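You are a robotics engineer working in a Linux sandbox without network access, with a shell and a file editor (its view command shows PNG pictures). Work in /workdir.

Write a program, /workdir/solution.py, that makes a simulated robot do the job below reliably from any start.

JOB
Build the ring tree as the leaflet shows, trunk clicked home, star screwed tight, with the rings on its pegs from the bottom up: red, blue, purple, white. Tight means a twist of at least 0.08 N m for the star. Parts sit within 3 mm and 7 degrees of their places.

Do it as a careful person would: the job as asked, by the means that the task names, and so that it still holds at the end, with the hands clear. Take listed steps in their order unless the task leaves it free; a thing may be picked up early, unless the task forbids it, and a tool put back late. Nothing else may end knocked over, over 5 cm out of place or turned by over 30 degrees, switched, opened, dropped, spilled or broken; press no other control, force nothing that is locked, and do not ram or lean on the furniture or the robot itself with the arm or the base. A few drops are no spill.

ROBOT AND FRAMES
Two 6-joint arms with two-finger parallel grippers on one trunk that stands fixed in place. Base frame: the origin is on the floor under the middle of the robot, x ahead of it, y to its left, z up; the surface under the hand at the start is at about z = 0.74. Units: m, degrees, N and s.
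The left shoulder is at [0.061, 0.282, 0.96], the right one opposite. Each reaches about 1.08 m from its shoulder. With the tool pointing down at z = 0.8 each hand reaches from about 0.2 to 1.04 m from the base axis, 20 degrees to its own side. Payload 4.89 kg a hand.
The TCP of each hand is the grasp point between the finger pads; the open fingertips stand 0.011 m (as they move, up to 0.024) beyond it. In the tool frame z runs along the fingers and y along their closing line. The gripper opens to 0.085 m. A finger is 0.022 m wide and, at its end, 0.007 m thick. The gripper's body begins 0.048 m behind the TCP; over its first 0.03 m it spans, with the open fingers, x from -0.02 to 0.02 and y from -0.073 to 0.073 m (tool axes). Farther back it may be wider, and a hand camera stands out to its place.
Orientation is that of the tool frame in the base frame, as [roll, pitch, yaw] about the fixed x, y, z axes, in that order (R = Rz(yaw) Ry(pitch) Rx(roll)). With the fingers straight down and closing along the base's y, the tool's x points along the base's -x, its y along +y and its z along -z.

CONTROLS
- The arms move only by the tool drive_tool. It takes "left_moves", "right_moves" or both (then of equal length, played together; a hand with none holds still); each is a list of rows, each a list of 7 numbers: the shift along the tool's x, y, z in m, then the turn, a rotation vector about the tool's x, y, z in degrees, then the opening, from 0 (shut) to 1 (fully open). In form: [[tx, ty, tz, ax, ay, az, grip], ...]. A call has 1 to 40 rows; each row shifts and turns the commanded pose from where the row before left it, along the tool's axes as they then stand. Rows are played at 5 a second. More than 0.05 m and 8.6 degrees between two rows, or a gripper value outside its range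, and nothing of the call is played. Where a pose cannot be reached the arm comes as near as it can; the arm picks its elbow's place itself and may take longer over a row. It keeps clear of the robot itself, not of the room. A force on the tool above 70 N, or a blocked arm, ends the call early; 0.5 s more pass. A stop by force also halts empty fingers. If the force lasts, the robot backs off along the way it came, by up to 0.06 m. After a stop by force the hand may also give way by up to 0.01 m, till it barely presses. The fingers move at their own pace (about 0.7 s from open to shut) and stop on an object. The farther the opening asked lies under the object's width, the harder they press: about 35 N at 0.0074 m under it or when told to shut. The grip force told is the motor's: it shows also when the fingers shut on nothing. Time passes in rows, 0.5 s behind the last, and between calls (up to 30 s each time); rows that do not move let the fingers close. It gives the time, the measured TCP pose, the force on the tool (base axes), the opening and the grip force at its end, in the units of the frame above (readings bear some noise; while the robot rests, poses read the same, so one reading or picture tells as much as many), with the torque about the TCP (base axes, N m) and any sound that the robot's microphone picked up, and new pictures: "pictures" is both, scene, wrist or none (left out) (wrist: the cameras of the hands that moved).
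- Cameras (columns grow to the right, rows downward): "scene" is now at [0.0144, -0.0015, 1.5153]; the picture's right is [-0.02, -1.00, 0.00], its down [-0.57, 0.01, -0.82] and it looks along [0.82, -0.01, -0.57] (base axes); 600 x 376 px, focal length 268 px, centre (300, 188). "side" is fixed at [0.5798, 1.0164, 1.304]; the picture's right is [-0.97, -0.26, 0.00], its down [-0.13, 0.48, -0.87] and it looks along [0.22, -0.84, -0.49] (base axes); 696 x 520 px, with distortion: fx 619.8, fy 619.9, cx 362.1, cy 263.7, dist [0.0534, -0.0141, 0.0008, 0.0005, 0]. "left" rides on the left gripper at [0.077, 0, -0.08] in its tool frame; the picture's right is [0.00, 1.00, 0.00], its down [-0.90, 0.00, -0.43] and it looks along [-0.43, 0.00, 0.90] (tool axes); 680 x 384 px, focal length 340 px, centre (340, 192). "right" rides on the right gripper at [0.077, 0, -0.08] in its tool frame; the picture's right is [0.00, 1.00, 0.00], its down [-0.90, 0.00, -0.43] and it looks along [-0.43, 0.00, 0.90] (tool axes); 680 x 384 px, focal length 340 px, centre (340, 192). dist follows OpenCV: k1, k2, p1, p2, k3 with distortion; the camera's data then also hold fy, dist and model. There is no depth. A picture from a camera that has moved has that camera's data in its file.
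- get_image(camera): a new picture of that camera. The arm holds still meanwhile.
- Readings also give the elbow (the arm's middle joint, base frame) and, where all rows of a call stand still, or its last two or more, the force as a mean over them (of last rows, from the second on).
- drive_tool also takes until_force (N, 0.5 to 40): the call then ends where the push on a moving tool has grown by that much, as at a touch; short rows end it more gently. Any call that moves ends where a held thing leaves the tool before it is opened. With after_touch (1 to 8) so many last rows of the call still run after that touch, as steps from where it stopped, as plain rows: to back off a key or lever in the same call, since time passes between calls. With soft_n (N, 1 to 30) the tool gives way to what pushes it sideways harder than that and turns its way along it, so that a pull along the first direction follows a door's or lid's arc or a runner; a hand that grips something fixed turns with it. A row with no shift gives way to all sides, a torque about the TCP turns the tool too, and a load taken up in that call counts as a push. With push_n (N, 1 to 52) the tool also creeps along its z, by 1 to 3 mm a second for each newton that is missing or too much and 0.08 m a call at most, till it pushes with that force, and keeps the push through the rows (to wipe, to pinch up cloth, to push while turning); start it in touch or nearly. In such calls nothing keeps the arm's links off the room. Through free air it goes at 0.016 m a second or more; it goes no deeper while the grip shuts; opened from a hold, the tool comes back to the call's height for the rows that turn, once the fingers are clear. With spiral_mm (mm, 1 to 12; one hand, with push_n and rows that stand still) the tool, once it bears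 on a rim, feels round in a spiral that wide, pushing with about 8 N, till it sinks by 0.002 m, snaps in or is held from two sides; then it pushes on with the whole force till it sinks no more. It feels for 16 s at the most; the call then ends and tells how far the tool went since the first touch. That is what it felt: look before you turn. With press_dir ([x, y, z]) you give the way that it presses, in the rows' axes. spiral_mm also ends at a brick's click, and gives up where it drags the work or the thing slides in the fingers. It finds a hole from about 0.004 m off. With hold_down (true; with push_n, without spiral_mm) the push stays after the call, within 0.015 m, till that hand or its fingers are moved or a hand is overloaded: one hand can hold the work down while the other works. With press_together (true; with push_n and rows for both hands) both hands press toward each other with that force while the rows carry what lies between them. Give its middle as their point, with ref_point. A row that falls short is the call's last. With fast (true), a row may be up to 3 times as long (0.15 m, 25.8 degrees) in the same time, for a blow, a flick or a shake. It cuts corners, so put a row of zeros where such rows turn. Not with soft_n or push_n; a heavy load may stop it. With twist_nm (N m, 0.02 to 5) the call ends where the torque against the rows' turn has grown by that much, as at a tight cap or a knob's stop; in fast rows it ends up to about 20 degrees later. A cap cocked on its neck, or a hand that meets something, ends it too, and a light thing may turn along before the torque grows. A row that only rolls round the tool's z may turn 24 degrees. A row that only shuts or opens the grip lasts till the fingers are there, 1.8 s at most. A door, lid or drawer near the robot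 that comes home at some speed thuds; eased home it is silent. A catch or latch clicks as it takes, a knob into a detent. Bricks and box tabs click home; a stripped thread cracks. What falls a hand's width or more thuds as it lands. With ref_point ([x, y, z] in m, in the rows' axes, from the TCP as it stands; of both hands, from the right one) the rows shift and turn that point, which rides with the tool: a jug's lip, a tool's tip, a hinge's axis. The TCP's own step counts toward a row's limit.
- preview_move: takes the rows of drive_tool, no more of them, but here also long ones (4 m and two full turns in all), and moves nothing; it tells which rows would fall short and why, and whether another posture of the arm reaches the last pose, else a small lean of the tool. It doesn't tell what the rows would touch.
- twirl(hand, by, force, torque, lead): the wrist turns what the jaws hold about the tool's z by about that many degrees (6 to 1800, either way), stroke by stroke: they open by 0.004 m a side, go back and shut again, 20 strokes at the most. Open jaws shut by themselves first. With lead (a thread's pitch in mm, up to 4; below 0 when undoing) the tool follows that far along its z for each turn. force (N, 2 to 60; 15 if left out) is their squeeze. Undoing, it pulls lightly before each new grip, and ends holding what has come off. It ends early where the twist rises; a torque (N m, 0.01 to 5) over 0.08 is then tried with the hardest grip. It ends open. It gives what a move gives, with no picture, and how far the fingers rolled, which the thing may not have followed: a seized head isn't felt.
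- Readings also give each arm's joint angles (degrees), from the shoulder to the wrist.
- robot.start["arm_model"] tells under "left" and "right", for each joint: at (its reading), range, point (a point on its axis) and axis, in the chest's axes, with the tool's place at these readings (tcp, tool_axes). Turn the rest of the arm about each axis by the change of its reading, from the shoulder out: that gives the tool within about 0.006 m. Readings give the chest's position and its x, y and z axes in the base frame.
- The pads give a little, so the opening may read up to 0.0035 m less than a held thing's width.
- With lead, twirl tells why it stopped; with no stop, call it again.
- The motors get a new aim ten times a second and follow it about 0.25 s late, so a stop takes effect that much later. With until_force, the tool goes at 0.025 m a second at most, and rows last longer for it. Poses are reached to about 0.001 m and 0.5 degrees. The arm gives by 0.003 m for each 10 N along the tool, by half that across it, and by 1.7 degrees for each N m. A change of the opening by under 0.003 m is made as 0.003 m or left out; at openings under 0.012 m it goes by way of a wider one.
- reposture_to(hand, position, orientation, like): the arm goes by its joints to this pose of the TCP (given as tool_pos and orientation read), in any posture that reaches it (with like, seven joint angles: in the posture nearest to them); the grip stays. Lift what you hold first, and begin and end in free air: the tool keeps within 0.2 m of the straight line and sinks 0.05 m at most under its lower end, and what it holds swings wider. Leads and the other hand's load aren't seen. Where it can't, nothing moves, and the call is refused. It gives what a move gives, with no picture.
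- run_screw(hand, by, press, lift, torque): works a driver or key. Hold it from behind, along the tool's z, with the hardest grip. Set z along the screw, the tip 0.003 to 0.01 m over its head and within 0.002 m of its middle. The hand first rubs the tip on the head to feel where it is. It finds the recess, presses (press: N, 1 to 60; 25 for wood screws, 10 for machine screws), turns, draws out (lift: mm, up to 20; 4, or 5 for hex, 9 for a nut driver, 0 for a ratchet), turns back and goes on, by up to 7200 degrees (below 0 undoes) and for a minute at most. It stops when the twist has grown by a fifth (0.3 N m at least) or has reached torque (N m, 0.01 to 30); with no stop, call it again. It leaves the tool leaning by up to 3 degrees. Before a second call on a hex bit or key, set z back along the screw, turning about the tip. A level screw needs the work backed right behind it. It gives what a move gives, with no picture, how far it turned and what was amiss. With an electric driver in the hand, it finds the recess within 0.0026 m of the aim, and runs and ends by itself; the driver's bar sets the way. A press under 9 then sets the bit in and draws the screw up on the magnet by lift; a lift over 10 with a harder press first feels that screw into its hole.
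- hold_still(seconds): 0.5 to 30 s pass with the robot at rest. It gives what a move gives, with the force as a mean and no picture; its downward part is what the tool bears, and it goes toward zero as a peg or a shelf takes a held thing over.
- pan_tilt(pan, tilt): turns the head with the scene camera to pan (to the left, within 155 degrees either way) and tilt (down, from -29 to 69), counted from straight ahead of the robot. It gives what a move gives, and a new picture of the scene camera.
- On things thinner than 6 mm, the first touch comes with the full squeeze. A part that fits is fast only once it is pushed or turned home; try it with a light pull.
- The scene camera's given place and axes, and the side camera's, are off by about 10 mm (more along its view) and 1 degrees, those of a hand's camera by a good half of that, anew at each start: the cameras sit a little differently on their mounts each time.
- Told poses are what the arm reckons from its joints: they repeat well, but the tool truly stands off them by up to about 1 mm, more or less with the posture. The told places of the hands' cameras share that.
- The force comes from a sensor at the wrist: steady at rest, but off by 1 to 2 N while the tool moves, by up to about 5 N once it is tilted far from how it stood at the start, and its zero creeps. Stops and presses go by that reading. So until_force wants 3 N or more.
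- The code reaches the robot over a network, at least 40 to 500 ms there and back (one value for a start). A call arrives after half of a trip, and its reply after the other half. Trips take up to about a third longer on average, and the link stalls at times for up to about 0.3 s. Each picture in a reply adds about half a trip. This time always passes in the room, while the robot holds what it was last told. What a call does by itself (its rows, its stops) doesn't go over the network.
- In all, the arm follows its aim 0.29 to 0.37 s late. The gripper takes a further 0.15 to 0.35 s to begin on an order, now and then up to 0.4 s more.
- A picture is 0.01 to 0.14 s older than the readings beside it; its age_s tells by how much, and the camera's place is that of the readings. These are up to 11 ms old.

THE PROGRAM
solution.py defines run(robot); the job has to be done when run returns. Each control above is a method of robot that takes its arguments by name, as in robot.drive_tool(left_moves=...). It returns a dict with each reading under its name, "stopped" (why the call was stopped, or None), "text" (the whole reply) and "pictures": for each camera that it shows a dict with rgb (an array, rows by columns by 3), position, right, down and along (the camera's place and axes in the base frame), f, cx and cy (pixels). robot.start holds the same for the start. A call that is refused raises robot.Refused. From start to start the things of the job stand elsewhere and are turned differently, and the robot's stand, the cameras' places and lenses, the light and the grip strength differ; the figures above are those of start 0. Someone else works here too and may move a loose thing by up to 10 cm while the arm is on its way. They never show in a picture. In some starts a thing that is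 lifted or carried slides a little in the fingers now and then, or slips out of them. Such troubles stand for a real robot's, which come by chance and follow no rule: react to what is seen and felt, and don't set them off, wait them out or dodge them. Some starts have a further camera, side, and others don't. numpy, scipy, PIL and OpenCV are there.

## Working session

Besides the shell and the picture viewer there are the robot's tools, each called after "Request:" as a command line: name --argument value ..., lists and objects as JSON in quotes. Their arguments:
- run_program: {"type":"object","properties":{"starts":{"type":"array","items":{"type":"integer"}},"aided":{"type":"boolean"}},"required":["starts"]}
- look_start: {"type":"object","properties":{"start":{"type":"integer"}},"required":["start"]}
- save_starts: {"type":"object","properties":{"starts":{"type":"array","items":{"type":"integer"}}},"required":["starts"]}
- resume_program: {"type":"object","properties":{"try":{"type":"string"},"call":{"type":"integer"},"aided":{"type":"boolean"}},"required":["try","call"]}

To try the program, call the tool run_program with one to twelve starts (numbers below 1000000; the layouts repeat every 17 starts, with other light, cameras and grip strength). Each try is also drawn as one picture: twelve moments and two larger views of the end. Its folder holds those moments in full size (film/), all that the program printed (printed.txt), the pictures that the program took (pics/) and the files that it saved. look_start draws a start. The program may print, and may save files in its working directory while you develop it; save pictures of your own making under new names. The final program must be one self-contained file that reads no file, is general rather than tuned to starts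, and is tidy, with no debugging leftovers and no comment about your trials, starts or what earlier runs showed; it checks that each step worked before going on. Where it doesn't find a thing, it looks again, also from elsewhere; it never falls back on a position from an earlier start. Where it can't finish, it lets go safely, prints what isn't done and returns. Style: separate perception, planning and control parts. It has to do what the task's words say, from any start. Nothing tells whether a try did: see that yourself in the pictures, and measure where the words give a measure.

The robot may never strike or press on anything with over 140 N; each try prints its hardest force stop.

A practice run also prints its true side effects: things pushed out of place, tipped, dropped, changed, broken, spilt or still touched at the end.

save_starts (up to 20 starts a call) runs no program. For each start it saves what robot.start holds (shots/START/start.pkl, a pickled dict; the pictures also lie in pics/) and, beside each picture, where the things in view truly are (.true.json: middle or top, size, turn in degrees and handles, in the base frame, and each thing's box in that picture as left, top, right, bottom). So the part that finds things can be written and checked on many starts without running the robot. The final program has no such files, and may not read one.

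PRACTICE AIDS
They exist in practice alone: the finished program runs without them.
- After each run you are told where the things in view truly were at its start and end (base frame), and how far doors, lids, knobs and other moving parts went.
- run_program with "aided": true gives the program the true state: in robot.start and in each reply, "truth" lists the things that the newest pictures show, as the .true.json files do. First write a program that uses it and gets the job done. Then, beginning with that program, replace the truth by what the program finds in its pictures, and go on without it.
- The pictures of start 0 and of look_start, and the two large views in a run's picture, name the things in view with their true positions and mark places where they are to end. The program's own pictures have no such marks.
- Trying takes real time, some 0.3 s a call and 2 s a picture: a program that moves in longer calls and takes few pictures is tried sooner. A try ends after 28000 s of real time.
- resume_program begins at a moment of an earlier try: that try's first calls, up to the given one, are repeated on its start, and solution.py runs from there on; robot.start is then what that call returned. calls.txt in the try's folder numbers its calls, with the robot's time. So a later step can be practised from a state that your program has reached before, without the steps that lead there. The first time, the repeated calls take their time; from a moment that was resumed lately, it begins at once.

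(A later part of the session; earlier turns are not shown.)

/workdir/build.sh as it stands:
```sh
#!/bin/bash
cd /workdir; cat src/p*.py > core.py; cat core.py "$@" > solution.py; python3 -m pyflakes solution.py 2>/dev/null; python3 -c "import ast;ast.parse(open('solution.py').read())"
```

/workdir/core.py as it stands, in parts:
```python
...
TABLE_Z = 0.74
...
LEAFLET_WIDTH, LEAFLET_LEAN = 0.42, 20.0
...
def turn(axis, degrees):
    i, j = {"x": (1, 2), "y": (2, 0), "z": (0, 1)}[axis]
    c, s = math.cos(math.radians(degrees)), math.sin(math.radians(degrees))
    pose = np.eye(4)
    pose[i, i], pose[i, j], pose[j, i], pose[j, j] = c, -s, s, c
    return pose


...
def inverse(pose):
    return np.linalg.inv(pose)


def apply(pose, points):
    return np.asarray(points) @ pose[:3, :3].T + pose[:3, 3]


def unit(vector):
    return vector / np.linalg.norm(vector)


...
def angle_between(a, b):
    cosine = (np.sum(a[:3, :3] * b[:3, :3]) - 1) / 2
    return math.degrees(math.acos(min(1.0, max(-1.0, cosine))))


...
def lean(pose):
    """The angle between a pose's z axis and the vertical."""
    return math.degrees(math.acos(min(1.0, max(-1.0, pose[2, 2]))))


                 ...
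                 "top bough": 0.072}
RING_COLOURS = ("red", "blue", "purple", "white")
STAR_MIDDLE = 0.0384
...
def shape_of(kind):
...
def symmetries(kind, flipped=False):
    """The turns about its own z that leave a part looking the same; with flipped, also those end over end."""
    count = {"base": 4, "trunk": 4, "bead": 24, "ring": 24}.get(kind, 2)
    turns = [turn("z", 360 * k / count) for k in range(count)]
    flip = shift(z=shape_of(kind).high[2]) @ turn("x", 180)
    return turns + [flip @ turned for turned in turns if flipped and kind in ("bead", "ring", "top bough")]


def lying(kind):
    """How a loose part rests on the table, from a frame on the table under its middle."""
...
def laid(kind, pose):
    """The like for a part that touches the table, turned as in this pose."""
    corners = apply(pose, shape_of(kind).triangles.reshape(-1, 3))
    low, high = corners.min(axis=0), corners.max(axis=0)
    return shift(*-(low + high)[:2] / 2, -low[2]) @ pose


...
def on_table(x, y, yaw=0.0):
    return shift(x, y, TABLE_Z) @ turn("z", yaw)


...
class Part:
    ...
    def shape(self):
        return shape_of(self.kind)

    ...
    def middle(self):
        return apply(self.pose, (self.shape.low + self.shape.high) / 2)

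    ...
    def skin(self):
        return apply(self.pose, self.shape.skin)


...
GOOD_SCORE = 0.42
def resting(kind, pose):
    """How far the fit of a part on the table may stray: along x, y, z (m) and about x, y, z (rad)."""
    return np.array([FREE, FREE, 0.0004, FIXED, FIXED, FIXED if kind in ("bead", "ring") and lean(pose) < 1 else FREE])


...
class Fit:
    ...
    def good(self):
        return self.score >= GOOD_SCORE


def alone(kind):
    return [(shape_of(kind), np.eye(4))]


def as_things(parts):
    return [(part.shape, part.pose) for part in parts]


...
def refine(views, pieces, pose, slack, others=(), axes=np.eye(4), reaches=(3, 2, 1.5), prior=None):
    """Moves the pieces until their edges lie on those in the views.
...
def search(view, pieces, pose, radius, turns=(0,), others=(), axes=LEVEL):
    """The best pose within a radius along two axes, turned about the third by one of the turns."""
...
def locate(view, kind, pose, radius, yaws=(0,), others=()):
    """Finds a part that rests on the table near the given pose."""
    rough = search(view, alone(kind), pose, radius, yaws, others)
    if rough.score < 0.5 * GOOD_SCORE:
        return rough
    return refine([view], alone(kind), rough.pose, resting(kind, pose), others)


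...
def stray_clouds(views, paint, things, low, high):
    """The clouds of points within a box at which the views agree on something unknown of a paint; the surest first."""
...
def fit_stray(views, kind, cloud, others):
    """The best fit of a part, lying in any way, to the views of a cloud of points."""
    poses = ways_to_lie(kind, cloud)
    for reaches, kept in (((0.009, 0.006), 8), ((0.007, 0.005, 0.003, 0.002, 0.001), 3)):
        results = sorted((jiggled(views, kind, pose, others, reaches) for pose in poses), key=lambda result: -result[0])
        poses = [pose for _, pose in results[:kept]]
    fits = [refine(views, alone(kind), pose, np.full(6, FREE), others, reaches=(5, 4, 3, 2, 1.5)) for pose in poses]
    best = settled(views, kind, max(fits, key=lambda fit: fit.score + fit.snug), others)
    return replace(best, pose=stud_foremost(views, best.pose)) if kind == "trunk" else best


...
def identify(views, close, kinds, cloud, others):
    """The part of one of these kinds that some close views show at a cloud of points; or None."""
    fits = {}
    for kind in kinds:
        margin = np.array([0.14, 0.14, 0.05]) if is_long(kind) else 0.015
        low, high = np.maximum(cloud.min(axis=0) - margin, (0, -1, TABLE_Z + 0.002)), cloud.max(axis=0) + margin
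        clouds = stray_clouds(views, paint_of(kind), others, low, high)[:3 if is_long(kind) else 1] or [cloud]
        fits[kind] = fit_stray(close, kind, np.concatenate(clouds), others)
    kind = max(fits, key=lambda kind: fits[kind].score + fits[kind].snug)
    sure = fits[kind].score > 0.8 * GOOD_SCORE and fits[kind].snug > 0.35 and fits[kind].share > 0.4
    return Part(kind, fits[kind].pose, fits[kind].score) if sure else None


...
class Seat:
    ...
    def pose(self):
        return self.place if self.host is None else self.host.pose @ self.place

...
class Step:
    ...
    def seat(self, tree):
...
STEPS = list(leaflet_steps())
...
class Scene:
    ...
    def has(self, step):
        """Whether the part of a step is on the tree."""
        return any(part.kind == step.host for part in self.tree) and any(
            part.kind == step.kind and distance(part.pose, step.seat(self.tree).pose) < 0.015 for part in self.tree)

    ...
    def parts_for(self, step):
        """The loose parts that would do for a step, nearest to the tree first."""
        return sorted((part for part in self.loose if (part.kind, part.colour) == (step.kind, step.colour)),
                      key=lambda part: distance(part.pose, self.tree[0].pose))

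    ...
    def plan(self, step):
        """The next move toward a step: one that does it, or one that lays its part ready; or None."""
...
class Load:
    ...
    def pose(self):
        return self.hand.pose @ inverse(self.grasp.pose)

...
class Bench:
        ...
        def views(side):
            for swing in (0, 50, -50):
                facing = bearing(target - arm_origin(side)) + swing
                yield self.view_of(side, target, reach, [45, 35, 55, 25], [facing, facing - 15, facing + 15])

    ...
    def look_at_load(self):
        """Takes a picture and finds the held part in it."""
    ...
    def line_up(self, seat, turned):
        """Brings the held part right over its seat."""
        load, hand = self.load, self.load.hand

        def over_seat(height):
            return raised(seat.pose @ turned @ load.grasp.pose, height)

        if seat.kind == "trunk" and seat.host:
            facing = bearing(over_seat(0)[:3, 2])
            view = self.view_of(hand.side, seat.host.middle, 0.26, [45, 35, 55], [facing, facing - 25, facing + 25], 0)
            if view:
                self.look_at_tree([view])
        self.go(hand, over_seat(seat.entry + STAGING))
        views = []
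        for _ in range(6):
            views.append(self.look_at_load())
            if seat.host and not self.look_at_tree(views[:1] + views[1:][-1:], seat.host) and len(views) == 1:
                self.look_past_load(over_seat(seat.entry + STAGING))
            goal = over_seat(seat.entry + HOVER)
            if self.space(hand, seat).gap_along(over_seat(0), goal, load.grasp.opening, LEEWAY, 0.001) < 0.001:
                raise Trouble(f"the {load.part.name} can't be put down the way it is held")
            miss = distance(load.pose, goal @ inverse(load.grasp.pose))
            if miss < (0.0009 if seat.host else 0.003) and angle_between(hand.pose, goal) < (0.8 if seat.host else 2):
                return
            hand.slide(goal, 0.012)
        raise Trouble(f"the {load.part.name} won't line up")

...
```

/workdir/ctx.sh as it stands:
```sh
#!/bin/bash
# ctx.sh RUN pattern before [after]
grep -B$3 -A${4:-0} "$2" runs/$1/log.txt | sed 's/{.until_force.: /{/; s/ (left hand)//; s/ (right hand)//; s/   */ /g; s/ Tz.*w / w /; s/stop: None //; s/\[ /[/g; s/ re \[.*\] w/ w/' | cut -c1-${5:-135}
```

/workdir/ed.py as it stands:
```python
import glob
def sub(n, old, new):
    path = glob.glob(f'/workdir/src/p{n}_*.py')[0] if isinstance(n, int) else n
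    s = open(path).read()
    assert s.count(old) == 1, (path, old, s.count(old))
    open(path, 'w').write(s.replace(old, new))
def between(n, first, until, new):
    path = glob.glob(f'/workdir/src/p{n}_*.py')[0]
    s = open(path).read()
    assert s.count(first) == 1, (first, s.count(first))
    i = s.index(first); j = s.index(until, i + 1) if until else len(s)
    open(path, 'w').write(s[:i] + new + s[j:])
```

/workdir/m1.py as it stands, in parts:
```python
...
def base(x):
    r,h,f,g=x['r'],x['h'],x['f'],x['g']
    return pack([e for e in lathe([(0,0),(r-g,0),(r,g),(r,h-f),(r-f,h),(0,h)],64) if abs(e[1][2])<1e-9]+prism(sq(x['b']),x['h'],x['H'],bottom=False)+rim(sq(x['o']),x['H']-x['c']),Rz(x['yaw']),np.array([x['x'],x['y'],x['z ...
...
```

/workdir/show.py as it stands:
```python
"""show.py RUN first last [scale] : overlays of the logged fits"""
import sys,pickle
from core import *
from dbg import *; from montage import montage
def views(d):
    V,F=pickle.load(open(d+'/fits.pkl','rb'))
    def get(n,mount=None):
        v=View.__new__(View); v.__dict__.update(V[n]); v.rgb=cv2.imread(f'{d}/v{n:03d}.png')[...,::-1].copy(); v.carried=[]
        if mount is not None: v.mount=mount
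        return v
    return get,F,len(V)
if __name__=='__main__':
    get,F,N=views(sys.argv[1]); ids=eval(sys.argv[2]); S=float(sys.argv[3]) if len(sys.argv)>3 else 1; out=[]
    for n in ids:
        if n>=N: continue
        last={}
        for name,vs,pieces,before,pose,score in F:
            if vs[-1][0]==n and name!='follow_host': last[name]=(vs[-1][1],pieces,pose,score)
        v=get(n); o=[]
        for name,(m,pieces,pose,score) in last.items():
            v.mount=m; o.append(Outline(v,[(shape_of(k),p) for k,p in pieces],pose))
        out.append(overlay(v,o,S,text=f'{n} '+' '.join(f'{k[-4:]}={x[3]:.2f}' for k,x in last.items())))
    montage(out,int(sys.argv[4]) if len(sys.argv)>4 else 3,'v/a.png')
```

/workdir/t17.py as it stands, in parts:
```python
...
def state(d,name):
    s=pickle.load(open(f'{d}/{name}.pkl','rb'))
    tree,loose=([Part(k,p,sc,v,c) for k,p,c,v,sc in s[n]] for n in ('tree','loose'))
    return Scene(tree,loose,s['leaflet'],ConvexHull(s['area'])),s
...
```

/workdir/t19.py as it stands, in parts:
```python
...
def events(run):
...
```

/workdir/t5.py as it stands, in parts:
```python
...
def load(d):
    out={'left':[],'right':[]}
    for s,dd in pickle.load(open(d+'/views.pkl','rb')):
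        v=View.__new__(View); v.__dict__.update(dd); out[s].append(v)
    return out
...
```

View /workdir/v/a.png

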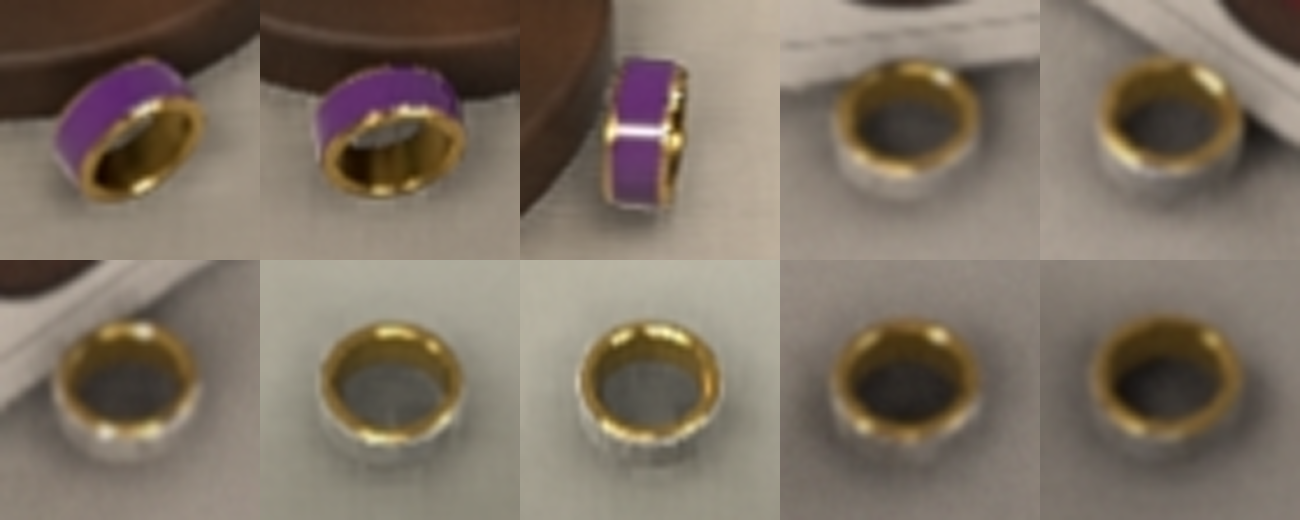

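```bash
cd /workdir && cat > t21.py <<'E'
"""cache ring hunts: clouds, close views, things"""
from t19 import *
out=[]
for run,ids in (('021_start35',[71,74,215,249,266,428,443,635,647,678,431,446]),('021_start37',[28,56,205,208,260]),('021_start39',[246,311,329,359,543,525,593])):
    d='runs/'+run; get,F,N=views(d); states=sorted(int(f.split('/s')[-1][:-4]) for f in glob.glob(d+'/s[0-9]*.pkl'))
    for kinds,spot,close,first,call,ok in events(run):
        if close[0] not in ids: continue
        later=[s for s in states if s>=call]; sc,_=state(d,'s%03d'%(later[0] if later else states[-1]))
        gone=[p for p in sc.loose if p.kind in kinds and np.linalg.norm(p.middle-spot)<.025]
        parts=[p for p in sc.tree+sc.loose if p not in gone]+[Part('leaflet',sc.leaflet@turn('y',LEAFLET_LEAN))]; things=as_things(parts)
        V=[get(n) for n in range(first,close[-1]+1)]
        low,high=np.maximum(spot-.03,(0,-1,TABLE_Z+.002)),spot+.03
        C=stray_clouds(V,'gold',things,low,high)[:1] or [spot[None]]
        out.append((run,close,C[0],[(p.kind,p.pose) for p in parts]))
pickle.dump(out,open('v/ringhunts.pkl','wb'))
E
python3 t21.py
cat > t22.py <<'E'
from t17 import *
import core
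for run,close,cloud,parts in pickle.load(open('v/ringhunts.pkl','rb'))[int(sys.argv[1])::2]:
    get,F,N=views('runs/'+run); V=[get(n) for n in close]; things=[(shape_of(k),p) for k,p in parts]; t=time.time()
    f=fit_stray(V,'ring',cloud,things)
    flat=max((locate(v,'ring',on_table(*cloud.mean(0)[:2]),.015,(0,),things) for v in V),key=lambda f:f.score)
    flat=refine(V,alone('ring'),flat.pose,resting('ring',flat.pose),things)
    print(run[-2:],close[0],cloud.mean(0),'free %.2f/%.2f lean %.0f'%(f.score,f.snug,lean(f.pose)),Part('ring',f.pose).middle,'flat %.2f/%.2f'%(flat.score,flat.snug),'t%.0f'%(time.time()-t),flush=True)
E
(python3 t22.py 0 > v/o0 & python3 t22.py 1 > v/o1; wait); sort -n v/o0 v/o1
```

```text
35 215 [0.68  0.224 0.749] free 0.48/0.60 lean 91 [0.684 0.225 0.752] flat 0.12/0.16 t2
35 249 [0.679 0.224 0.75 ] free 0.40/0.21 lean 43 [0.676 0.219 0.752] flat 0.14/0.13 t3
35 266 [0.68  0.223 0.748] free 0.40/0.22 lean 41 [0.676 0.22  0.751] flat 0.10/0.13 t3
35 428 [0.679 0.224 0.75 ] free 0.49/0.57 lean 92 [0.684 0.225 0.751] flat 0.14/0.15 t3
35 431 [0.492 0.203 0.795] free 0.10/0.42 lean 60 [0.471 0.192 0.799] flat 0.02/0.03 t2
35 443 [0.681 0.222 0.748] free 0.49/0.59 lean 92 [0.684 0.225 0.751] flat 0.12/0.15 t2
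35 446 [0.704 0.21  0.74 ] free 0.30/0.49 lean 90 [0.685 0.225 0.752] flat 0.26/0.15 t2
35 635 [0.681 0.223 0.748] free 0.40/0.21 lean 40 [0.677 0.22  0.751] flat 0.11/0.14 t2
35 647 [0.681 0.223 0.748] free 0.40/0.23 lean 43 [0.676 0.22  0.752] flat 0.11/0.16 t2
35 678 [0.68  0.224 0.749] free 0.33/0.22 lean 40 [0.677 0.22  0.751] flat 0.15/0.13 t2
35 71 [0.923 0.348 0.749] free 0.78/0.62 lean 0 [0.922 0.347 0.745] flat 0.78/0.63 t2
35 74 [0.49  0.013 0.748] free 0.17/0.15 lean 58 [0.47  0.012 0.757] flat 0.03/0.06 t3
37 205 [0.854 0.515 0.78 ] free 0.41/0.28 lean 94 [0.864 0.517 0.772] flat 0.09/0.08 t2
37 208 [0.687 0.411 0.759] free 0.14/0.11 lean 47 [0.687 0.408 0.763] flat 0.14/0.13 t2
37 260 [0.699 0.141 0.749] free 0.80/0.62 lean 0 [0.696 0.142 0.745] flat 0.81/0.61 t2
37 28 [0.584 0.173 0.752] free 0.70/0.58 lean 0 [0.578 0.17  0.745] flat 0.71/0.58 t3
37 56 [0.585 0.174 0.749] free 0.72/0.54 lean 0 [0.578 0.17  0.745] flat 0.72/0.55 t2
39 246 [0.787 0.165 0.748] free 0.57/0.56 lean 0 [0.781 0.162 0.745] flat 0.57/0.56 t2
39 311 [0.893 0.105 0.749] free 0.72/0.39 lean 0 [0.891 0.104 0.745] flat 0.71/0.40 t2
39 329 [ 0.491 -0.163  0.749] free 0.22/0.33 lean 57 [ 0.472 -0.171  0.752] flat 0.03/0.04 t2
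39 359 [0.465 0.753 0.758] free 0.07/0.09 lean 89 [0.462 0.756 0.761] flat 0.09/0.07 t2
39 525 [0.988 0.785 0.813] free 0.01/0.10 lean 97 [0.983 0.78  0.838] flat 0.00/0.00 t1
39 543 [0.98  0.282 0.748] free 0.57/0.34 lean 0 [0.985 0.29  0.745] flat 0.57/0.34 t2
39 593 [0.492 0.524 0.754] free 0.04/0.24 lean 60 [0.474 0.539 0.753] flat 0.02/0.03 t2
```

```bash
cd /workdir && python3 - <<'E'
from ed import *
sub(2,'''        poses = [pose for _, pose in results[:kept]]
''','''        poses = [pose for _, pose in results[:kept]]
    if kind in WHEELS:
        on_rim = on_table(*cloud.mean(axis=0)[:2]) @ laid(kind, turn("x", 90))
        poses += [search(view, alone(kind), on_rim, 0.015, range(0, 360, 15), others).pose for view in views]
''')
sub(2,'''    kind = max(fits, key=lambda kind: fits[kind].score + fits[kind].snug)
    sure = fits[kind].score > 0.8 * GOOD_SCORE and fits[kind].snug > 0.35 and fits[kind].share > 0.4
    return Part(kind, fits[kind].pose, fits[kind].score) if sure else None
''','''    kind, fit = max(fits.items(), key=lambda entry: entry[1].merit)
    sure = fit.merit > 0.75 and min(fit.score, fit.snug) > 0.28 and fit.share > 0.4
    return Part(kind, fit.pose, fit.score) if sure else None
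''')
sub(2,"max(fits, key=lambda fit: fit.score + fit.snug)","max(fits, key=lambda fit: fit.merit)")
sub(2,'''        return self.score >= GOOD_SCORE
''','''        return self.score >= GOOD_SCORE

    @property
    def merit(self):
        return self.score + self.snug
''')
sub(2,'''FIXED if kind in ("bead", "ring") and lean''','''FIXED if kind in WHEELS and lean''')
sub(1,'''RING_COLOURS = (''','''WHEELS = ("bead", "ring")
RING_COLOURS = (''')
sub(1,'''kind in ("bead", "ring", "top bough")''','''kind in (*WHEELS, "top bough")''')
E
./build.sh; (python3 t22.py 0 > v/o0 & python3 t22.py 1 > v/o1; wait); sort -n v/o0 v/o1 | cut -c1-100
```

```text
35 215 [0.68  0.224 0.749] free 0.48/0.60 lean 91 [0.684 0.225 0.752] flat 0.12/0.16 t3
35 249 [0.679 0.224 0.75 ] free 0.50/0.51 lean 94 [0.684 0.225 0.752] flat 0.14/0.13 t4
35 266 [0.68  0.223 0.748] free 0.50/0.59 lean 91 [0.684 0.225 0.752] flat 0.10/0.13 t3
35 428 [0.679 0.224 0.75 ] free 0.49/0.57 lean 92 [0.684 0.225 0.751] flat 0.14/0.15 t3
35 431 [0.492 0.203 0.795] free 0.10/0.42 lean 60 [0.471 0.192 0.799] flat 0.02/0.03 t3
35 443 [0.681 0.222 0.748] free 0.49/0.59 lean 92 [0.684 0.225 0.751] flat 0.12/0.15 t3
35 446 [0.704 0.21  0.74 ] free 0.30/0.49 lean 90 [0.685 0.225 0.752] flat 0.26/0.15 t3
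35 635 [0.681 0.223 0.748] free 0.43/0.47 lean 93 [0.684 0.226 0.752] flat 0.11/0.14 t3
35 647 [0.681 0.223 0.748] free 0.38/0.49 lean 86 [0.685 0.225 0.752] flat 0.11/0.16 t3
35 678 [0.68  0.224 0.749] free 0.45/0.51 lean 88 [0.684 0.225 0.752] flat 0.15/0.13 t3
35 71 [0.923 0.348 0.749] free 0.78/0.62 lean 0 [0.922 0.347 0.745] flat 0.78/0.63 t3
35 74 [0.49  0.013 0.748] free -0.01/0.20 lean 90 [0.482 0.019 0.751] flat 0.03/0.06 t3
37 205 [0.854 0.515 0.78 ] free 0.41/0.28 lean 94 [0.864 0.517 0.772] flat 0.09/0.08 t3
37 208 [0.687 0.411 0.759] free 0.30/0.23 lean 71 [0.693 0.41  0.753] flat 0.14/0.13 t3
37 260 [0.699 0.141 0.749] free 0.80/0.62 lean 0 [0.696 0.142 0.745] flat 0.81/0.61 t3
37 28 [0.584 0.173 0.752] free 0.70/0.58 lean 0 [0.578 0.17  0.745] flat 0.71/0.58 t3
37 56 [0.585 0.174 0.749] free 0.72/0.54 lean 0 [0.578 0.17  0.745] flat 0.72/0.55 t3
39 246 [0.787 0.165 0.748] free 0.57/0.56 lean 0 [0.781 0.162 0.745] flat 0.57/0.56 t3
39 311 [0.893 0.105 0.749] free 0.72/0.39 lean 0 [0.891 0.104 0.745] flat 0.71/0.40 t3
39 329 [ 0.491 -0.163  0.749] free 0.22/0.33 lean 57 [ 0.472 -0.171  0.752] flat 0.03/0.04 t3
39 359 [0.465 0.753 0.758] free 0.08/0.19 lean 90 [0.474 0.749 0.752] flat 0.09/0.07 t3
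39 525 [0.988 0.785 0.813] free 0.01/0.10 lean 97 [0.983 0.78  0.838] flat 0.00/0.00 t2
39 543 [0.98  0.282 0.748] free 0.57/0.34 lean 0 [0.985 0.29  0.745] flat 0.57/0.34 t4
39 593 [0.492 0.524 0.754] free 0.04/0.24 lean 60 [0.474 0.539 0.753] flat 0.02/0.03 t3
```

```bash
cd /workdir && grep -h TROUBLE runs/021_*/log.txt | cut -c16-200 | sed 's/row [0-9]*/row N/' | sort | uniq -c | sort -rn | head -20; ./ctx.sh 021_start39 "refused" 8 3 220 | head -30; ./ctx.sh 021_start37 "won't line up" 28 0 150 | head -40
```

```text
     19 no purple ring was found within reach
     18 no white ring was found within reach
     18 no longest bough was found within reach
     18 dropped for practice
      2 the purple ring isn't on its seat
      2 the medium bough isn't on its seat
      2 the bead isn't on its seat
      1 the trunk won't line up
      1 the red ring isn't on its seat
      1 the bead isn't between the fingers
      1 a move of the left hand was refused: row N steps farther than a row can; nothing moved
1983.1 PICK white ring [0.852 -0.018] left tilt 15 cam low at [-0.004 0. 0.028] cost 0.3 to short bough call 791
1988.6 look l v302 call 793 d(mm)=[-0. -0. -0.8] r=[-0. -0.1 0. ] w 0.0408
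1988.6 locate ring v [302] sc 0.78 sn 0.44 n 124 d(mm)=[-1.2 0.3 -0. ] r=[0. -0. 0.]
1993.3 play l 11 {6.0} off [-0.5 -0.1 0.8] z 0.0293 F [0.4 -0.7 0.6] w 0.0408 
1993.3 look l v303 call 795 d(mm)=[-0.5 -0.2 1. ] r=[-0.1 -0.1 0. ] w 0.0408
1993.3 presence ring v303 0.83 [0. 0. 0. 14.4]
1995.4 play l 2 {} off [0.1 0.2 -0.8] z 0.0288 F [0.2 -0.8 0.3] w 0.0248 
2000.0 play l 9 {} stop: row 8: the held thing left the tool off [10.4 -44.4 -34.5] z 0.1960 F [0.9 -1.2 -0.3] w 0.0128 {'heard': 'thud'}
2000.0 TROUBLE a move of the left hand was refused: row 1 steps farther than a row can; nothing moved
2002.2 play l 2 {} off [-0.2 -0.1 0.5] z 0.1965 F [0.4 -2.2 -0.5] w 0.0408 
2002.2 SURVEY call 800 doubted ['white ring']
2007.2 look l v304 call 802 d(mm)=[-0.8 -0.4 -0.3] r=[0.2 0.1 -0.1] w 0.0851
 195.3 presence trunk v32 0.86 
 197.2 play r 2 {} off [0. -0.1 0.3] z 0.0280 F [-0.8 0.7 1.3] w 0.0141 
 203.6 look r v33 call 81 d(mm)=[0.5 0.6 -0.7] r=[-0.2 -0.2 -0.1] w 0.0141
 203.6 follow_load trunk v [33] sc 0.69 sn 0.65 n 73 d(mm)=[-0.2 0.1 0.3] r=[0.1 -0. 0. ]
 203.6 follow_tree base v [33] sc 0.69 sn 0.68 n 178 d(mm)=[1.6 1.2 0.7] r=[0. -0. -0.]
 211.7 look r v34 call 83 d(mm)=[1.3 -0.3 -0.5] r=[-0. 0.1 -0.2] w 0.0141
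 211.7 follow_load trunk v [34] sc 0.87 sn 0.86 n 72 d(mm)=[-0.1 -0.3 -0.2] r=[-0.1 0. 0. ]
 211.7 follow_tree base v [34] sc 0.00 sn 0.00 n 0 d(mm)=[0. 0. 0.] r=[0. 0. 0.]
 213.7 look r v35 call 85 d(mm)=[-0.1 -0.3 0.4] r=[-0.1 0.1 0.2] w 0.0141
 213.7 follow_load trunk v [35] sc 0.88 sn 0.92 n 71 d(mm)=[-0.1 -0.2 -0.2] r=[-0.1 0. 0. ]
 216.0 look r v36 call 87 d(mm)=[-0.3 -0.1 -0.4] r=[0. 0.1 -0.4] w 0.0141
 216.0 follow_load trunk v [36] sc 0.85 sn 0.89 n 70 d(mm)=[-0.1 -0.1 -0.1] r=[-0. 0. 0.]
 216.0 follow_tree base v [35, 36] sc 0.00 sn 0.00 n 0 d(mm)=[0. 0. 0.] r=[0. 0. 0.]
 219.9 look r v37 call 90 d(mm)=[-0.1 -0. -0.5] r=[-0.1 0.2 0.2] w 0.0141
 219.9 follow_load trunk v [37] sc 0.90 sn 0.96 n 70 d(mm)=[-0. -0.1 -0.1] r=[-0. -0. 0.]
 219.9 follow_tree base v [34, 37] sc 0.00 sn 0.00 n 0 d(mm)=[0. 0. 0.] r=[0. 0. 0.]
 221.8 look r v38 call 92 d(mm)=[0. 0. 0.3] r=[0. -0.3 0.2] w 0.0141
 221.8 follow_load trunk v [38] sc 0.90 sn 0.95 n 70 d(mm)=[0. -0. -0.] r=[-0. -0. 0.]
 221.8 follow_tree base v [34, 38] sc 0.00 sn 0.00 n 0 d(mm)=[0. 0. 0.] r=[0. 0. 0.]
 223.7 look r v39 call 94 d(mm)=[-0.1 0.1 0.3] r=[0.3 0.3 -0.3] w 0.0141
 223.7 follow_load trunk v [39] sc 0.90 sn 0.96 n 70 d(mm)=[0. -0. -0.] r=[-0. -0. -0.]
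 223.7 follow_tree base v [34, 39] sc 0.00 sn 0.00 n 0 d(mm)=[0. 0. 0.] r=[0. 0. 0.]
 225.6 look r v40 call 96 d(mm)=[-0.2 -0.1 -0.5] r=[-0. -0.3 0.2] w 0.0141
 225.6 follow_load trunk v [40] sc 0.90 sn 0.96 n 70 d(mm)=[0. -0. -0.] r=[0. -0. -0.]
 225.6 follow_tree base v [34, 40] sc 0.00 sn 0.00 n 0 d(mm)=[0. 0. 0.] r=[0. 0. 0.]
 227.5 look r v41 call 98 d(mm)=[-0.2 -0.1 0.3] r=[-0.2 0.2 0.2] w 0.0141
 227.5 follow_load trunk v [41] sc 0.89 sn 0.97 n 70 d(mm)=[0. 0. -0.] r=[0. -0. -0.]
 227.5 follow_tree base v [34, 41] sc 0.00 sn 0.00 n 0 d(mm)=[0. 0. 0.] r=[0. 0. 0.]
 229.4 TROUBLE the trunk won't line up
```

```bash
cd /workdir && grep -n "DROP\|HUNT\|PICK\|TROUBLE\|stray\|SURVEYED" runs/021_start37/log.txt | cut -c1-190 | sed -n 14,44p; tail -3 runs/021_start37/printed.txt | cut -c1-300
```

```text
107: 296.6    stray trunk sc 0.77 sn 0.74 share 1.00
108: 296.6 HUNT ['trunk'] at [ 0.66  -0.069  0.75 ] v [53, 54, 55] ('trunk', array([ 0.663, -0.069,  0.748]), 'lean 90') None
112: 315.1    stray ring sc 0.72 sn 0.55 share 1.00
113: 315.1 HUNT ['ring'] at [0.581 0.172 0.76 ] v [56, 57, 58] ('ring', array([0.578, 0.17 , 0.745]), 'lean 0') ('err', array([-119.,   29.,   -0.]), 0)
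114: 315.1 SURVEYED missing {}
115: 315.1 PICK trunk [ 0.663 -0.069] left tilt 45 cam low at [-0.02 -0.    0.1 ] cost 0.8 to base call 139
144: 375.6 PICK bead [0.794 0.048] left tilt 40 cam low at [-0.008  0.     0.031] cost 0.7 to trunk call 164
165: 424.9 PICK longest bough [0.628 0.536] left tilt 28 cam low at [-0.031  0.     0.028] cost 0.9 to trunk call 181
173: 442.0 DROP longest bough [0.767 0.409 0.974]
174: 442.0 TROUBLE dropped for practice
189: 484.4    stray longest bough sc 0.05 sn 0.04 share 0.94
190: 484.4 HUNT ['longest bough'] at [0.831 0.5   0.767] v [82, 83, 84] None None
194: 498.6    stray longest bough sc 0.27 sn 0.21 share 0.85
195: 498.6 HUNT ['longest bough'] at [0.723 0.434 0.755] v [85, 86, 87] None None
211: 565.3    stray longest bough sc 0.04 sn 0.04 share 0.92
212: 565.3 HUNT ['longest bough'] at [0.833 0.5   0.763] v [99, 100, 101] None None
216: 580.4    stray longest bough sc 0.10 sn 0.09 share 0.73
217: 580.4 HUNT ['longest bough'] at [0.725 0.435 0.755] v [102, 103, 104] None None
224: 605.9    stray longest bough sc 0.07 sn 0.05 share 1.00
225: 605.9 HUNT ['longest bough'] at [0.769 0.255 0.859] v [108, 109, 110] None None
226: 605.9 SURVEYED missing {'longest bough': 1}
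227: 605.9 TROUBLE no longest bough was found within reach
241: 656.8    stray longest bough sc 0.33 sn 0.18 share 1.00
242: 656.8 HUNT ['longest bough'] at [0.826 0.501 0.771] v [119, 120, 121] None None
246: 670.8    stray longest bough sc 0.19 sn 0.15 share 0.79
247: 670.8 HUNT ['longest bough'] at [0.723 0.434 0.755] v [122, 123, 124] None None
254: 694.3    stray longest bough sc 0.10 sn 0.09 share 1.00
255: 694.3 HUNT ['longest bough'] at [0.731 0.365 0.879] v [128, 129, 130] None None
268: 750.4    stray longest bough sc 0.04 sn 0.04 share 0.92
269: 750.4 HUNT ['longest bough'] at [0.833 0.5   0.763] v [139, 140, 141] None None
273: 767.1    stray longest bough sc 0.13 sn 0.10 share 0.75
Stopped because no longest bough was found within reach. Not done: longest bough on the trunk; red ring on the longest bough; red ring on the longest bough; bead on the trunk; long bough on the trunk; blue ring on the long bough; blue ring on the long bough; bead on the trunk; medium bough on the tr
```

View /workdir/runs/021_start37/film.png

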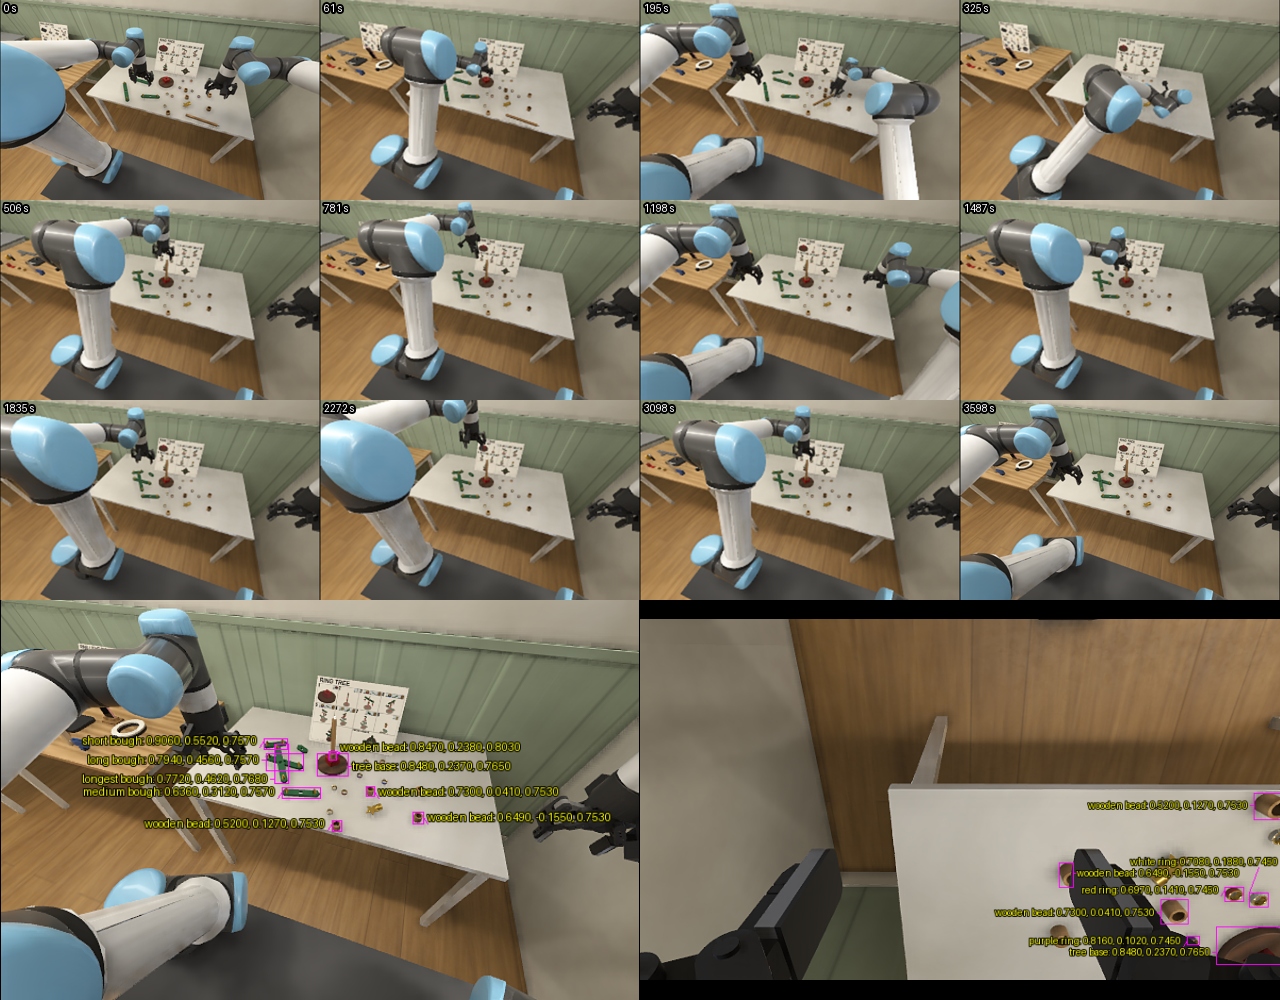

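```bash
cd /workdir && python3 - <<'E'
from ed import *
sub(6,'''        for _ in range(6):
            views.append(self.look_at_load())''','''        for leeway in (1, 1, 1, 1.3, 1.6, 2):
            views.append(self.look_at_load())''')
sub(6,'''            if miss < (0.0009 if seat.host else 0.003) and angle_between(hand.pose, goal) < (0.8 if seat.host else 2):
''','''            if max(miss / 0.0009, angle_between(hand.pose, goal) / 0.8) < leeway * (1 if seat.host else 3):
''')
E
./build.sh; ONLY="[82,85,99,119]" python3 t19.py 021_start37; cat t18.py
```

```text
37 82 longest was 0 gone 0 0.87/0.69 lean 6 ([-1, 0, -1], 7) t3
37 85 longest was 0 gone 0 0.91/0.71 lean 7 ([-1, 1, 0], 7) t4
37 99 longest was 0 gone 0 0.86/0.69 lean 6 ([-1, 1, -1], 7) t5
"""plans for fallen poses"""
from t17 import *
from t9 import desc
sc,s=state('runs/020_start23','s072')
def trial(kind,att,xy,step,z=0):
    sc,s=state('runs/020_start23','s072')
    part=next(p for p in sc.loose if p.kind==kind and (kind!='ring' or p.colour=='red'))
    sc.loose=[p for p in sc.loose if p is part or (p.kind!=kind and np.linalg.norm(p.middle[:2]-xy)>(.15 if "longest" in kind else .06)) or "bough" in p.kind and p.kind!=kind]
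    for st in STEPS:
        if st==step: break
        if not sc.has(st): sc=sc.after(st,next((p for p in sc.parts_for(st) if p is not part),None))
    part.pose=raised(on_table(*xy)@laid(kind,att),z); t=time.time(); out=[]
    for _ in range(3):
        pl=sc.plan(step); out.append(desc(pl)+(" tips%.0f"%lean(pl.seat.pose) if pl.seat.tips else '') if pl else 'NONE')
        if not pl or pl.seat.host or pl.seat.tips: break
        pl.part.pose=pl.seat.pose
    return ' '.join(out)+' t%.0f'%(time.time()-t)
if __name__=='__main__':
  for name,kind,att,step in (('ring side','ring',turn('y',90),STEPS[3]),('bead side','bead',turn('y',90),STEPS[5]),('star edge','star',turn('y',75.9),STEPS[-1]),('bough 118','longest bough',turn('x',118.6),STEPS[2]),('top 90','top bough',turn('x',90),STEPS[-2]))[int(sys.argv[1]):int(sys.argv[1])+1]:
    for xy in ((0.66,-0.15),(0.9,-0.3),(0.93,0.12)):
        print(name,xy,' | '.join(trial(kind,turn('z',yaw)@att,xy,step) for yaw in (0,90,200)),flush=True)
```

```bash
cd /workdir && cat > slips.py <<'E'
"""real slip-outs: part, height, rows, what came next"""
import sys,re,glob
for d in sorted(sum((glob.glob('runs/'+p) for p in sys.argv[1:]),[])):
    try: L=open(d+'/log.txt').read().split('\n')
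    except OSError: continue
    for i,l in enumerate(L):
        if 'left the tool' in l and ' play ' in l:
            k=max(j for j in range(i) if 'PICK' in L[j]); nxt=next((x for x in L[i:] if 'PICK' in x),'')
            grip=max([j for j in range(k,i) if re.search(r'play . 2 \{\}',L[j])] or [k])
            f=lambda x:' '.join(re.search(r'PICK (.*?\])',x)[1].split()) if x else None
            print(d[5:],f(L[k]),'dt %.0f'%(float(l.split()[0])-float(L[grip].split()[0])),re.search(r'play . \d+',l)[0],re.search(r'row \d+',l)[0],re.search(r'z \S+',l)[0],'soft' if 'soft' in l else '','->',f(nxt))
E
python3 slips.py "01[2-9]*" "02[01]*"
```

```text
015_start1 trunk [ 0.575 -0.071] dt 2 play l 7 row 5 z 0.0860  -> trunk [ 0.576 -0.069]
015_start1 red ring [ 0.737 -0.129] dt 5 play l 15 row 9 z 0.1558  -> red ring [0.787 0.002]
015_start1 long bough [0.72 0.548] dt 2 play l 7 row 7 z 0.0952  -> long bough [0.72 0.548]
015_start1 medium bough [0.553 0.351] dt 2 play l 7 row 5 z 0.0884  -> medium bough [0.548 0.351]
015_start1 bead [ 0.83 -0.168] dt 5 play l 23 row 11 z 0.2267  -> bead [ 0.854 -0.034]
018_start17 purple ring [0.591 0.113] dt 6 play l 13 row 13 z 0.2618  -> purple ring [0.936 0.076]
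018_start17 top bough [0.691 0.412] dt 5 play l 18 row 9 z 0.2484  -> top bough [0.752 0.307]
020_start23 longest bough [0.701 0.466] dt 4 play l 19 row 6 z 0.1905  -> None
020_start27 blue ring [0.615 0.159] dt 2 play l 7 row 7 z 0.0987  -> blue ring [0.625 0.158]
020_start30 star [ 0.7 -0.079] dt 6 play l 21 row 13 z 0.2782  -> star [0.786 0.097]
020_start33 star [0.703 0.085] dt 4 play l 17 row 7 z 0.2417  -> star [0.809 0.101]
020_start33 star [0.703 0.085] dt 2 play l 7 row 7 z 0.1254  -> star [0.747 0.087]
020_start33 star [0.747 0.089] dt 21 play l 2 row 2 z 0.0560  -> star [0.744 0.087]
021_start39 white ring [ 0.852 -0.018] dt 5 play l 9 row 8 z 0.1960  -> white ring [0.542 0.046]
```

```bash
cd /workdir && cat > t23.py <<'E'
"""Monte Carlo of landings: t23.py seed count [kinds regex] ; prints the cases with no plan"""
from t17 import *
import glob,re
runs=['020_start25','020_start28','020_start30','018_start19','018_start20','020_start33']
states=[(r,f.split('/')[-1][:-4]) for r in runs for f in sorted(glob.glob(f'runs/{r}/s[0-9]*.pkl'))]
def case(seed):
    rng=np.random.default_rng(seed)
    while True:
        r,n=states[rng.integers(len(states))]; sc,_=state('runs/'+r,n)
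        step=next((st for st in STEPS if not sc.has(st)),None)
        if step and sc.parts_for(step) and re.search(PAT,step.kind) and len(sc.tree)+len(sc.loose)==21: break
    part=sc.parts_for(step)[0]; kind=part.kind; base=sc.tree[0]; u=rng.random()
    att={'ring':turn('x',90*(u<.25)),'bead':turn('x',90*(u<.7)),'star':lying('star') if u<.6 else turn('y',75.9) if u<.9 else np.eye(4),'trunk':lying('trunk')}.get(kind,turn('x',0 if u<.6 else 118.6 if u<.8 and kind!='top bough' else 90))
    rest=laid(kind,turn('z',rng.uniform(0,360))@att)
    idx=cKDTree(np.concatenate([p.skin for p in sc.tree+sc.loose if p is not part])); toL=inverse(sc.leaflet@turn('y',LEAFLET_LEAN))
    def free(xy):
        P=apply(on_table(*xy)@rest,part.shape.skin); l=apply(toL,P)
        return idx.query(P)[0].min()>.002 and np.linalg.norm(xy-base.middle[:2])>.07 and not np.any((l[:,0]>-.001)&(np.abs(l[:,1])<.23))
    while True:
        a=part.middle[:2]+(base.middle-part.middle)[:2]*rng.uniform(0,.8)
        if not free(a): 
            if rng.random()<.02: return case(seed+100000)
            continue
        d=unit(unit((base.middle-part.middle)[:2])*.7+rng.normal(size=2)); far=rng.exponential(.12 if kind in WHEELS else .03)
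        for _ in range(int(far/.002)):
            if not free(a+.002*d): break
            a=a+.002*d
        if a[0]>.51 and a[0]<1.14: break
    part.pose=on_table(*a)@rest
    # the twin of a ring or bead is used up already
    if kind in WHEELS: 
        for p in sc.parts_for(step):
            if p is not part: p.colour='x'
    return sc,step,part,'%d %s %s lean %.0f at %s base %.0f leaflet %.0f other %.0f'%(seed,r[-2:],str(step),lean(part.pose),part.middle[:2].round(2),1000*(np.linalg.norm(part.skin[:,:2]-base.middle[:2],axis=1).min()-.07),-1000*apply(toL,part.skin)[:,0].max(),1000*idx.query(part.skin)[0].min())
def solve(sc,step,part):
    for k in range(4):
        pl=sc.plan(step)
        if not pl: return False
        if pl.seat.host: return True
        pl.part.pose=on_table(*pl.seat.pose[:2,3])@lying(pl.part.kind) if pl.seat.tips else pl.seat.pose
    return False
PAT=os.environ.get('PAT','') if (os:=__import__('os')) else ''
if __name__=='__main__':
    seeds=eval(sys.argv[1]); bad=Counter(); tot=Counter()
    for seed in seeds:
        sc,step,part,text=case(seed); t=time.time(); ok=solve(sc,step,part); k=part.kind.split()[-1]; tot[k]+=1
        if not ok: bad[k]+=1; print(text,'t%.0f'%(time.time()-t),flush=True)
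    print('bad',dict(bad),'of',dict(tot))
E
(timeout 560 python3 t23.py "range(0,90)" > v/o0 & timeout 560 python3 t23.py "range(90,180)" > v/o1; wait); cat v/o0 v/o1
```

```text
6 30 star on the trunk lean 99 at [0.75 0.17] base 20 leaflet 247 other 20 t0
13 33 white ring on the short bough lean 0 at [0.86 0.22] base 2 leaflet 185 other 3 t10
18 33 short bough on the trunk lean 119 at [0.87 0.61] base 181 leaflet 212 other 142 t1
22 20 top bough on the trunk lean 0 at [0.79 0.32] base 10 leaflet 159 other 10 t1
42 25 purple ring on the medium bough lean 0 at [0.86 0.13] base 2 leaflet 109 other 3 t11
45 33 star on the trunk lean 99 at [0.79 0.2 ] base 9 leaflet 239 other 9 t0
49 25 bead on the trunk lean 90 at [0.82 0.11] base 1 leaflet 142 other 2 t11
60 28 red ring on the longest bough lean 90 at [ 0.84 -0.03] base 1 leaflet 200 other 2 t13
66 33 star on the trunk lean 76 at [0.84 0.2 ] base 13 leaflet 202 other 17 t0
71 33 star on the trunk lean 99 at [0.79 0.21] base 3 leaflet 240 other 4 t0
73 33 red ring on the longest bough lean 0 at [0.88 0.21] base 11 leaflet 167 other 12 t12
79 25 white ring on the short bough lean 90 at [0.77 0.14] base 3 leaflet 196 other 4 t11
81 25 blue ring on the long bough lean 90 at [0.8  0.13] base 2 leaflet 170 other 3 t8
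bad {'star': 4, 'ring': 6, 'bough': 2, 'bead': 1} of {'ring': 26, 'bead': 25, 'bough': 16, 'star': 22, 'trunk': 1}
97 25 star on the trunk lean 99 at [0.85 0.05] base 57 leaflet 103 other 57 t0
101 30 bead on the trunk lean 90 at [0.88 0.25] base -1 leaflet 133 other 2 t3
105 28 star on the trunk lean 0 at [ 0.85 -0.02] base 1 leaflet 188 other 3 t1
113 28 star on the trunk lean 99 at [0.74 0.15] base 38 leaflet 274 other 39 t0
129 19 purple ring on the medium bough lean 90 at [0.84 0.14] base 3 leaflet 145 other 4 t6
132 33 bead on the trunk lean 0 at [0.93 0.32] base 3 leaflet 126 other 3 t3
152 20 blue ring on the long bough lean 0 at [0.88 0.16] base 1 leaflet 94 other 3 t9
163 30 star on the trunk lean 99 at [0.8  0.18] base 8 leaflet 195 other 8 t0
167 20 top bough on the trunk lean 90 at [0.9  0.39] base 62 leaflet 57 other 62 t1
bad {'star': 4, 'bead': 2, 'ring': 2, 'bough': 1} of {'ring': 29, 'bead': 19, 'star': 20, 'bough': 14, 'trunk': 8}
```

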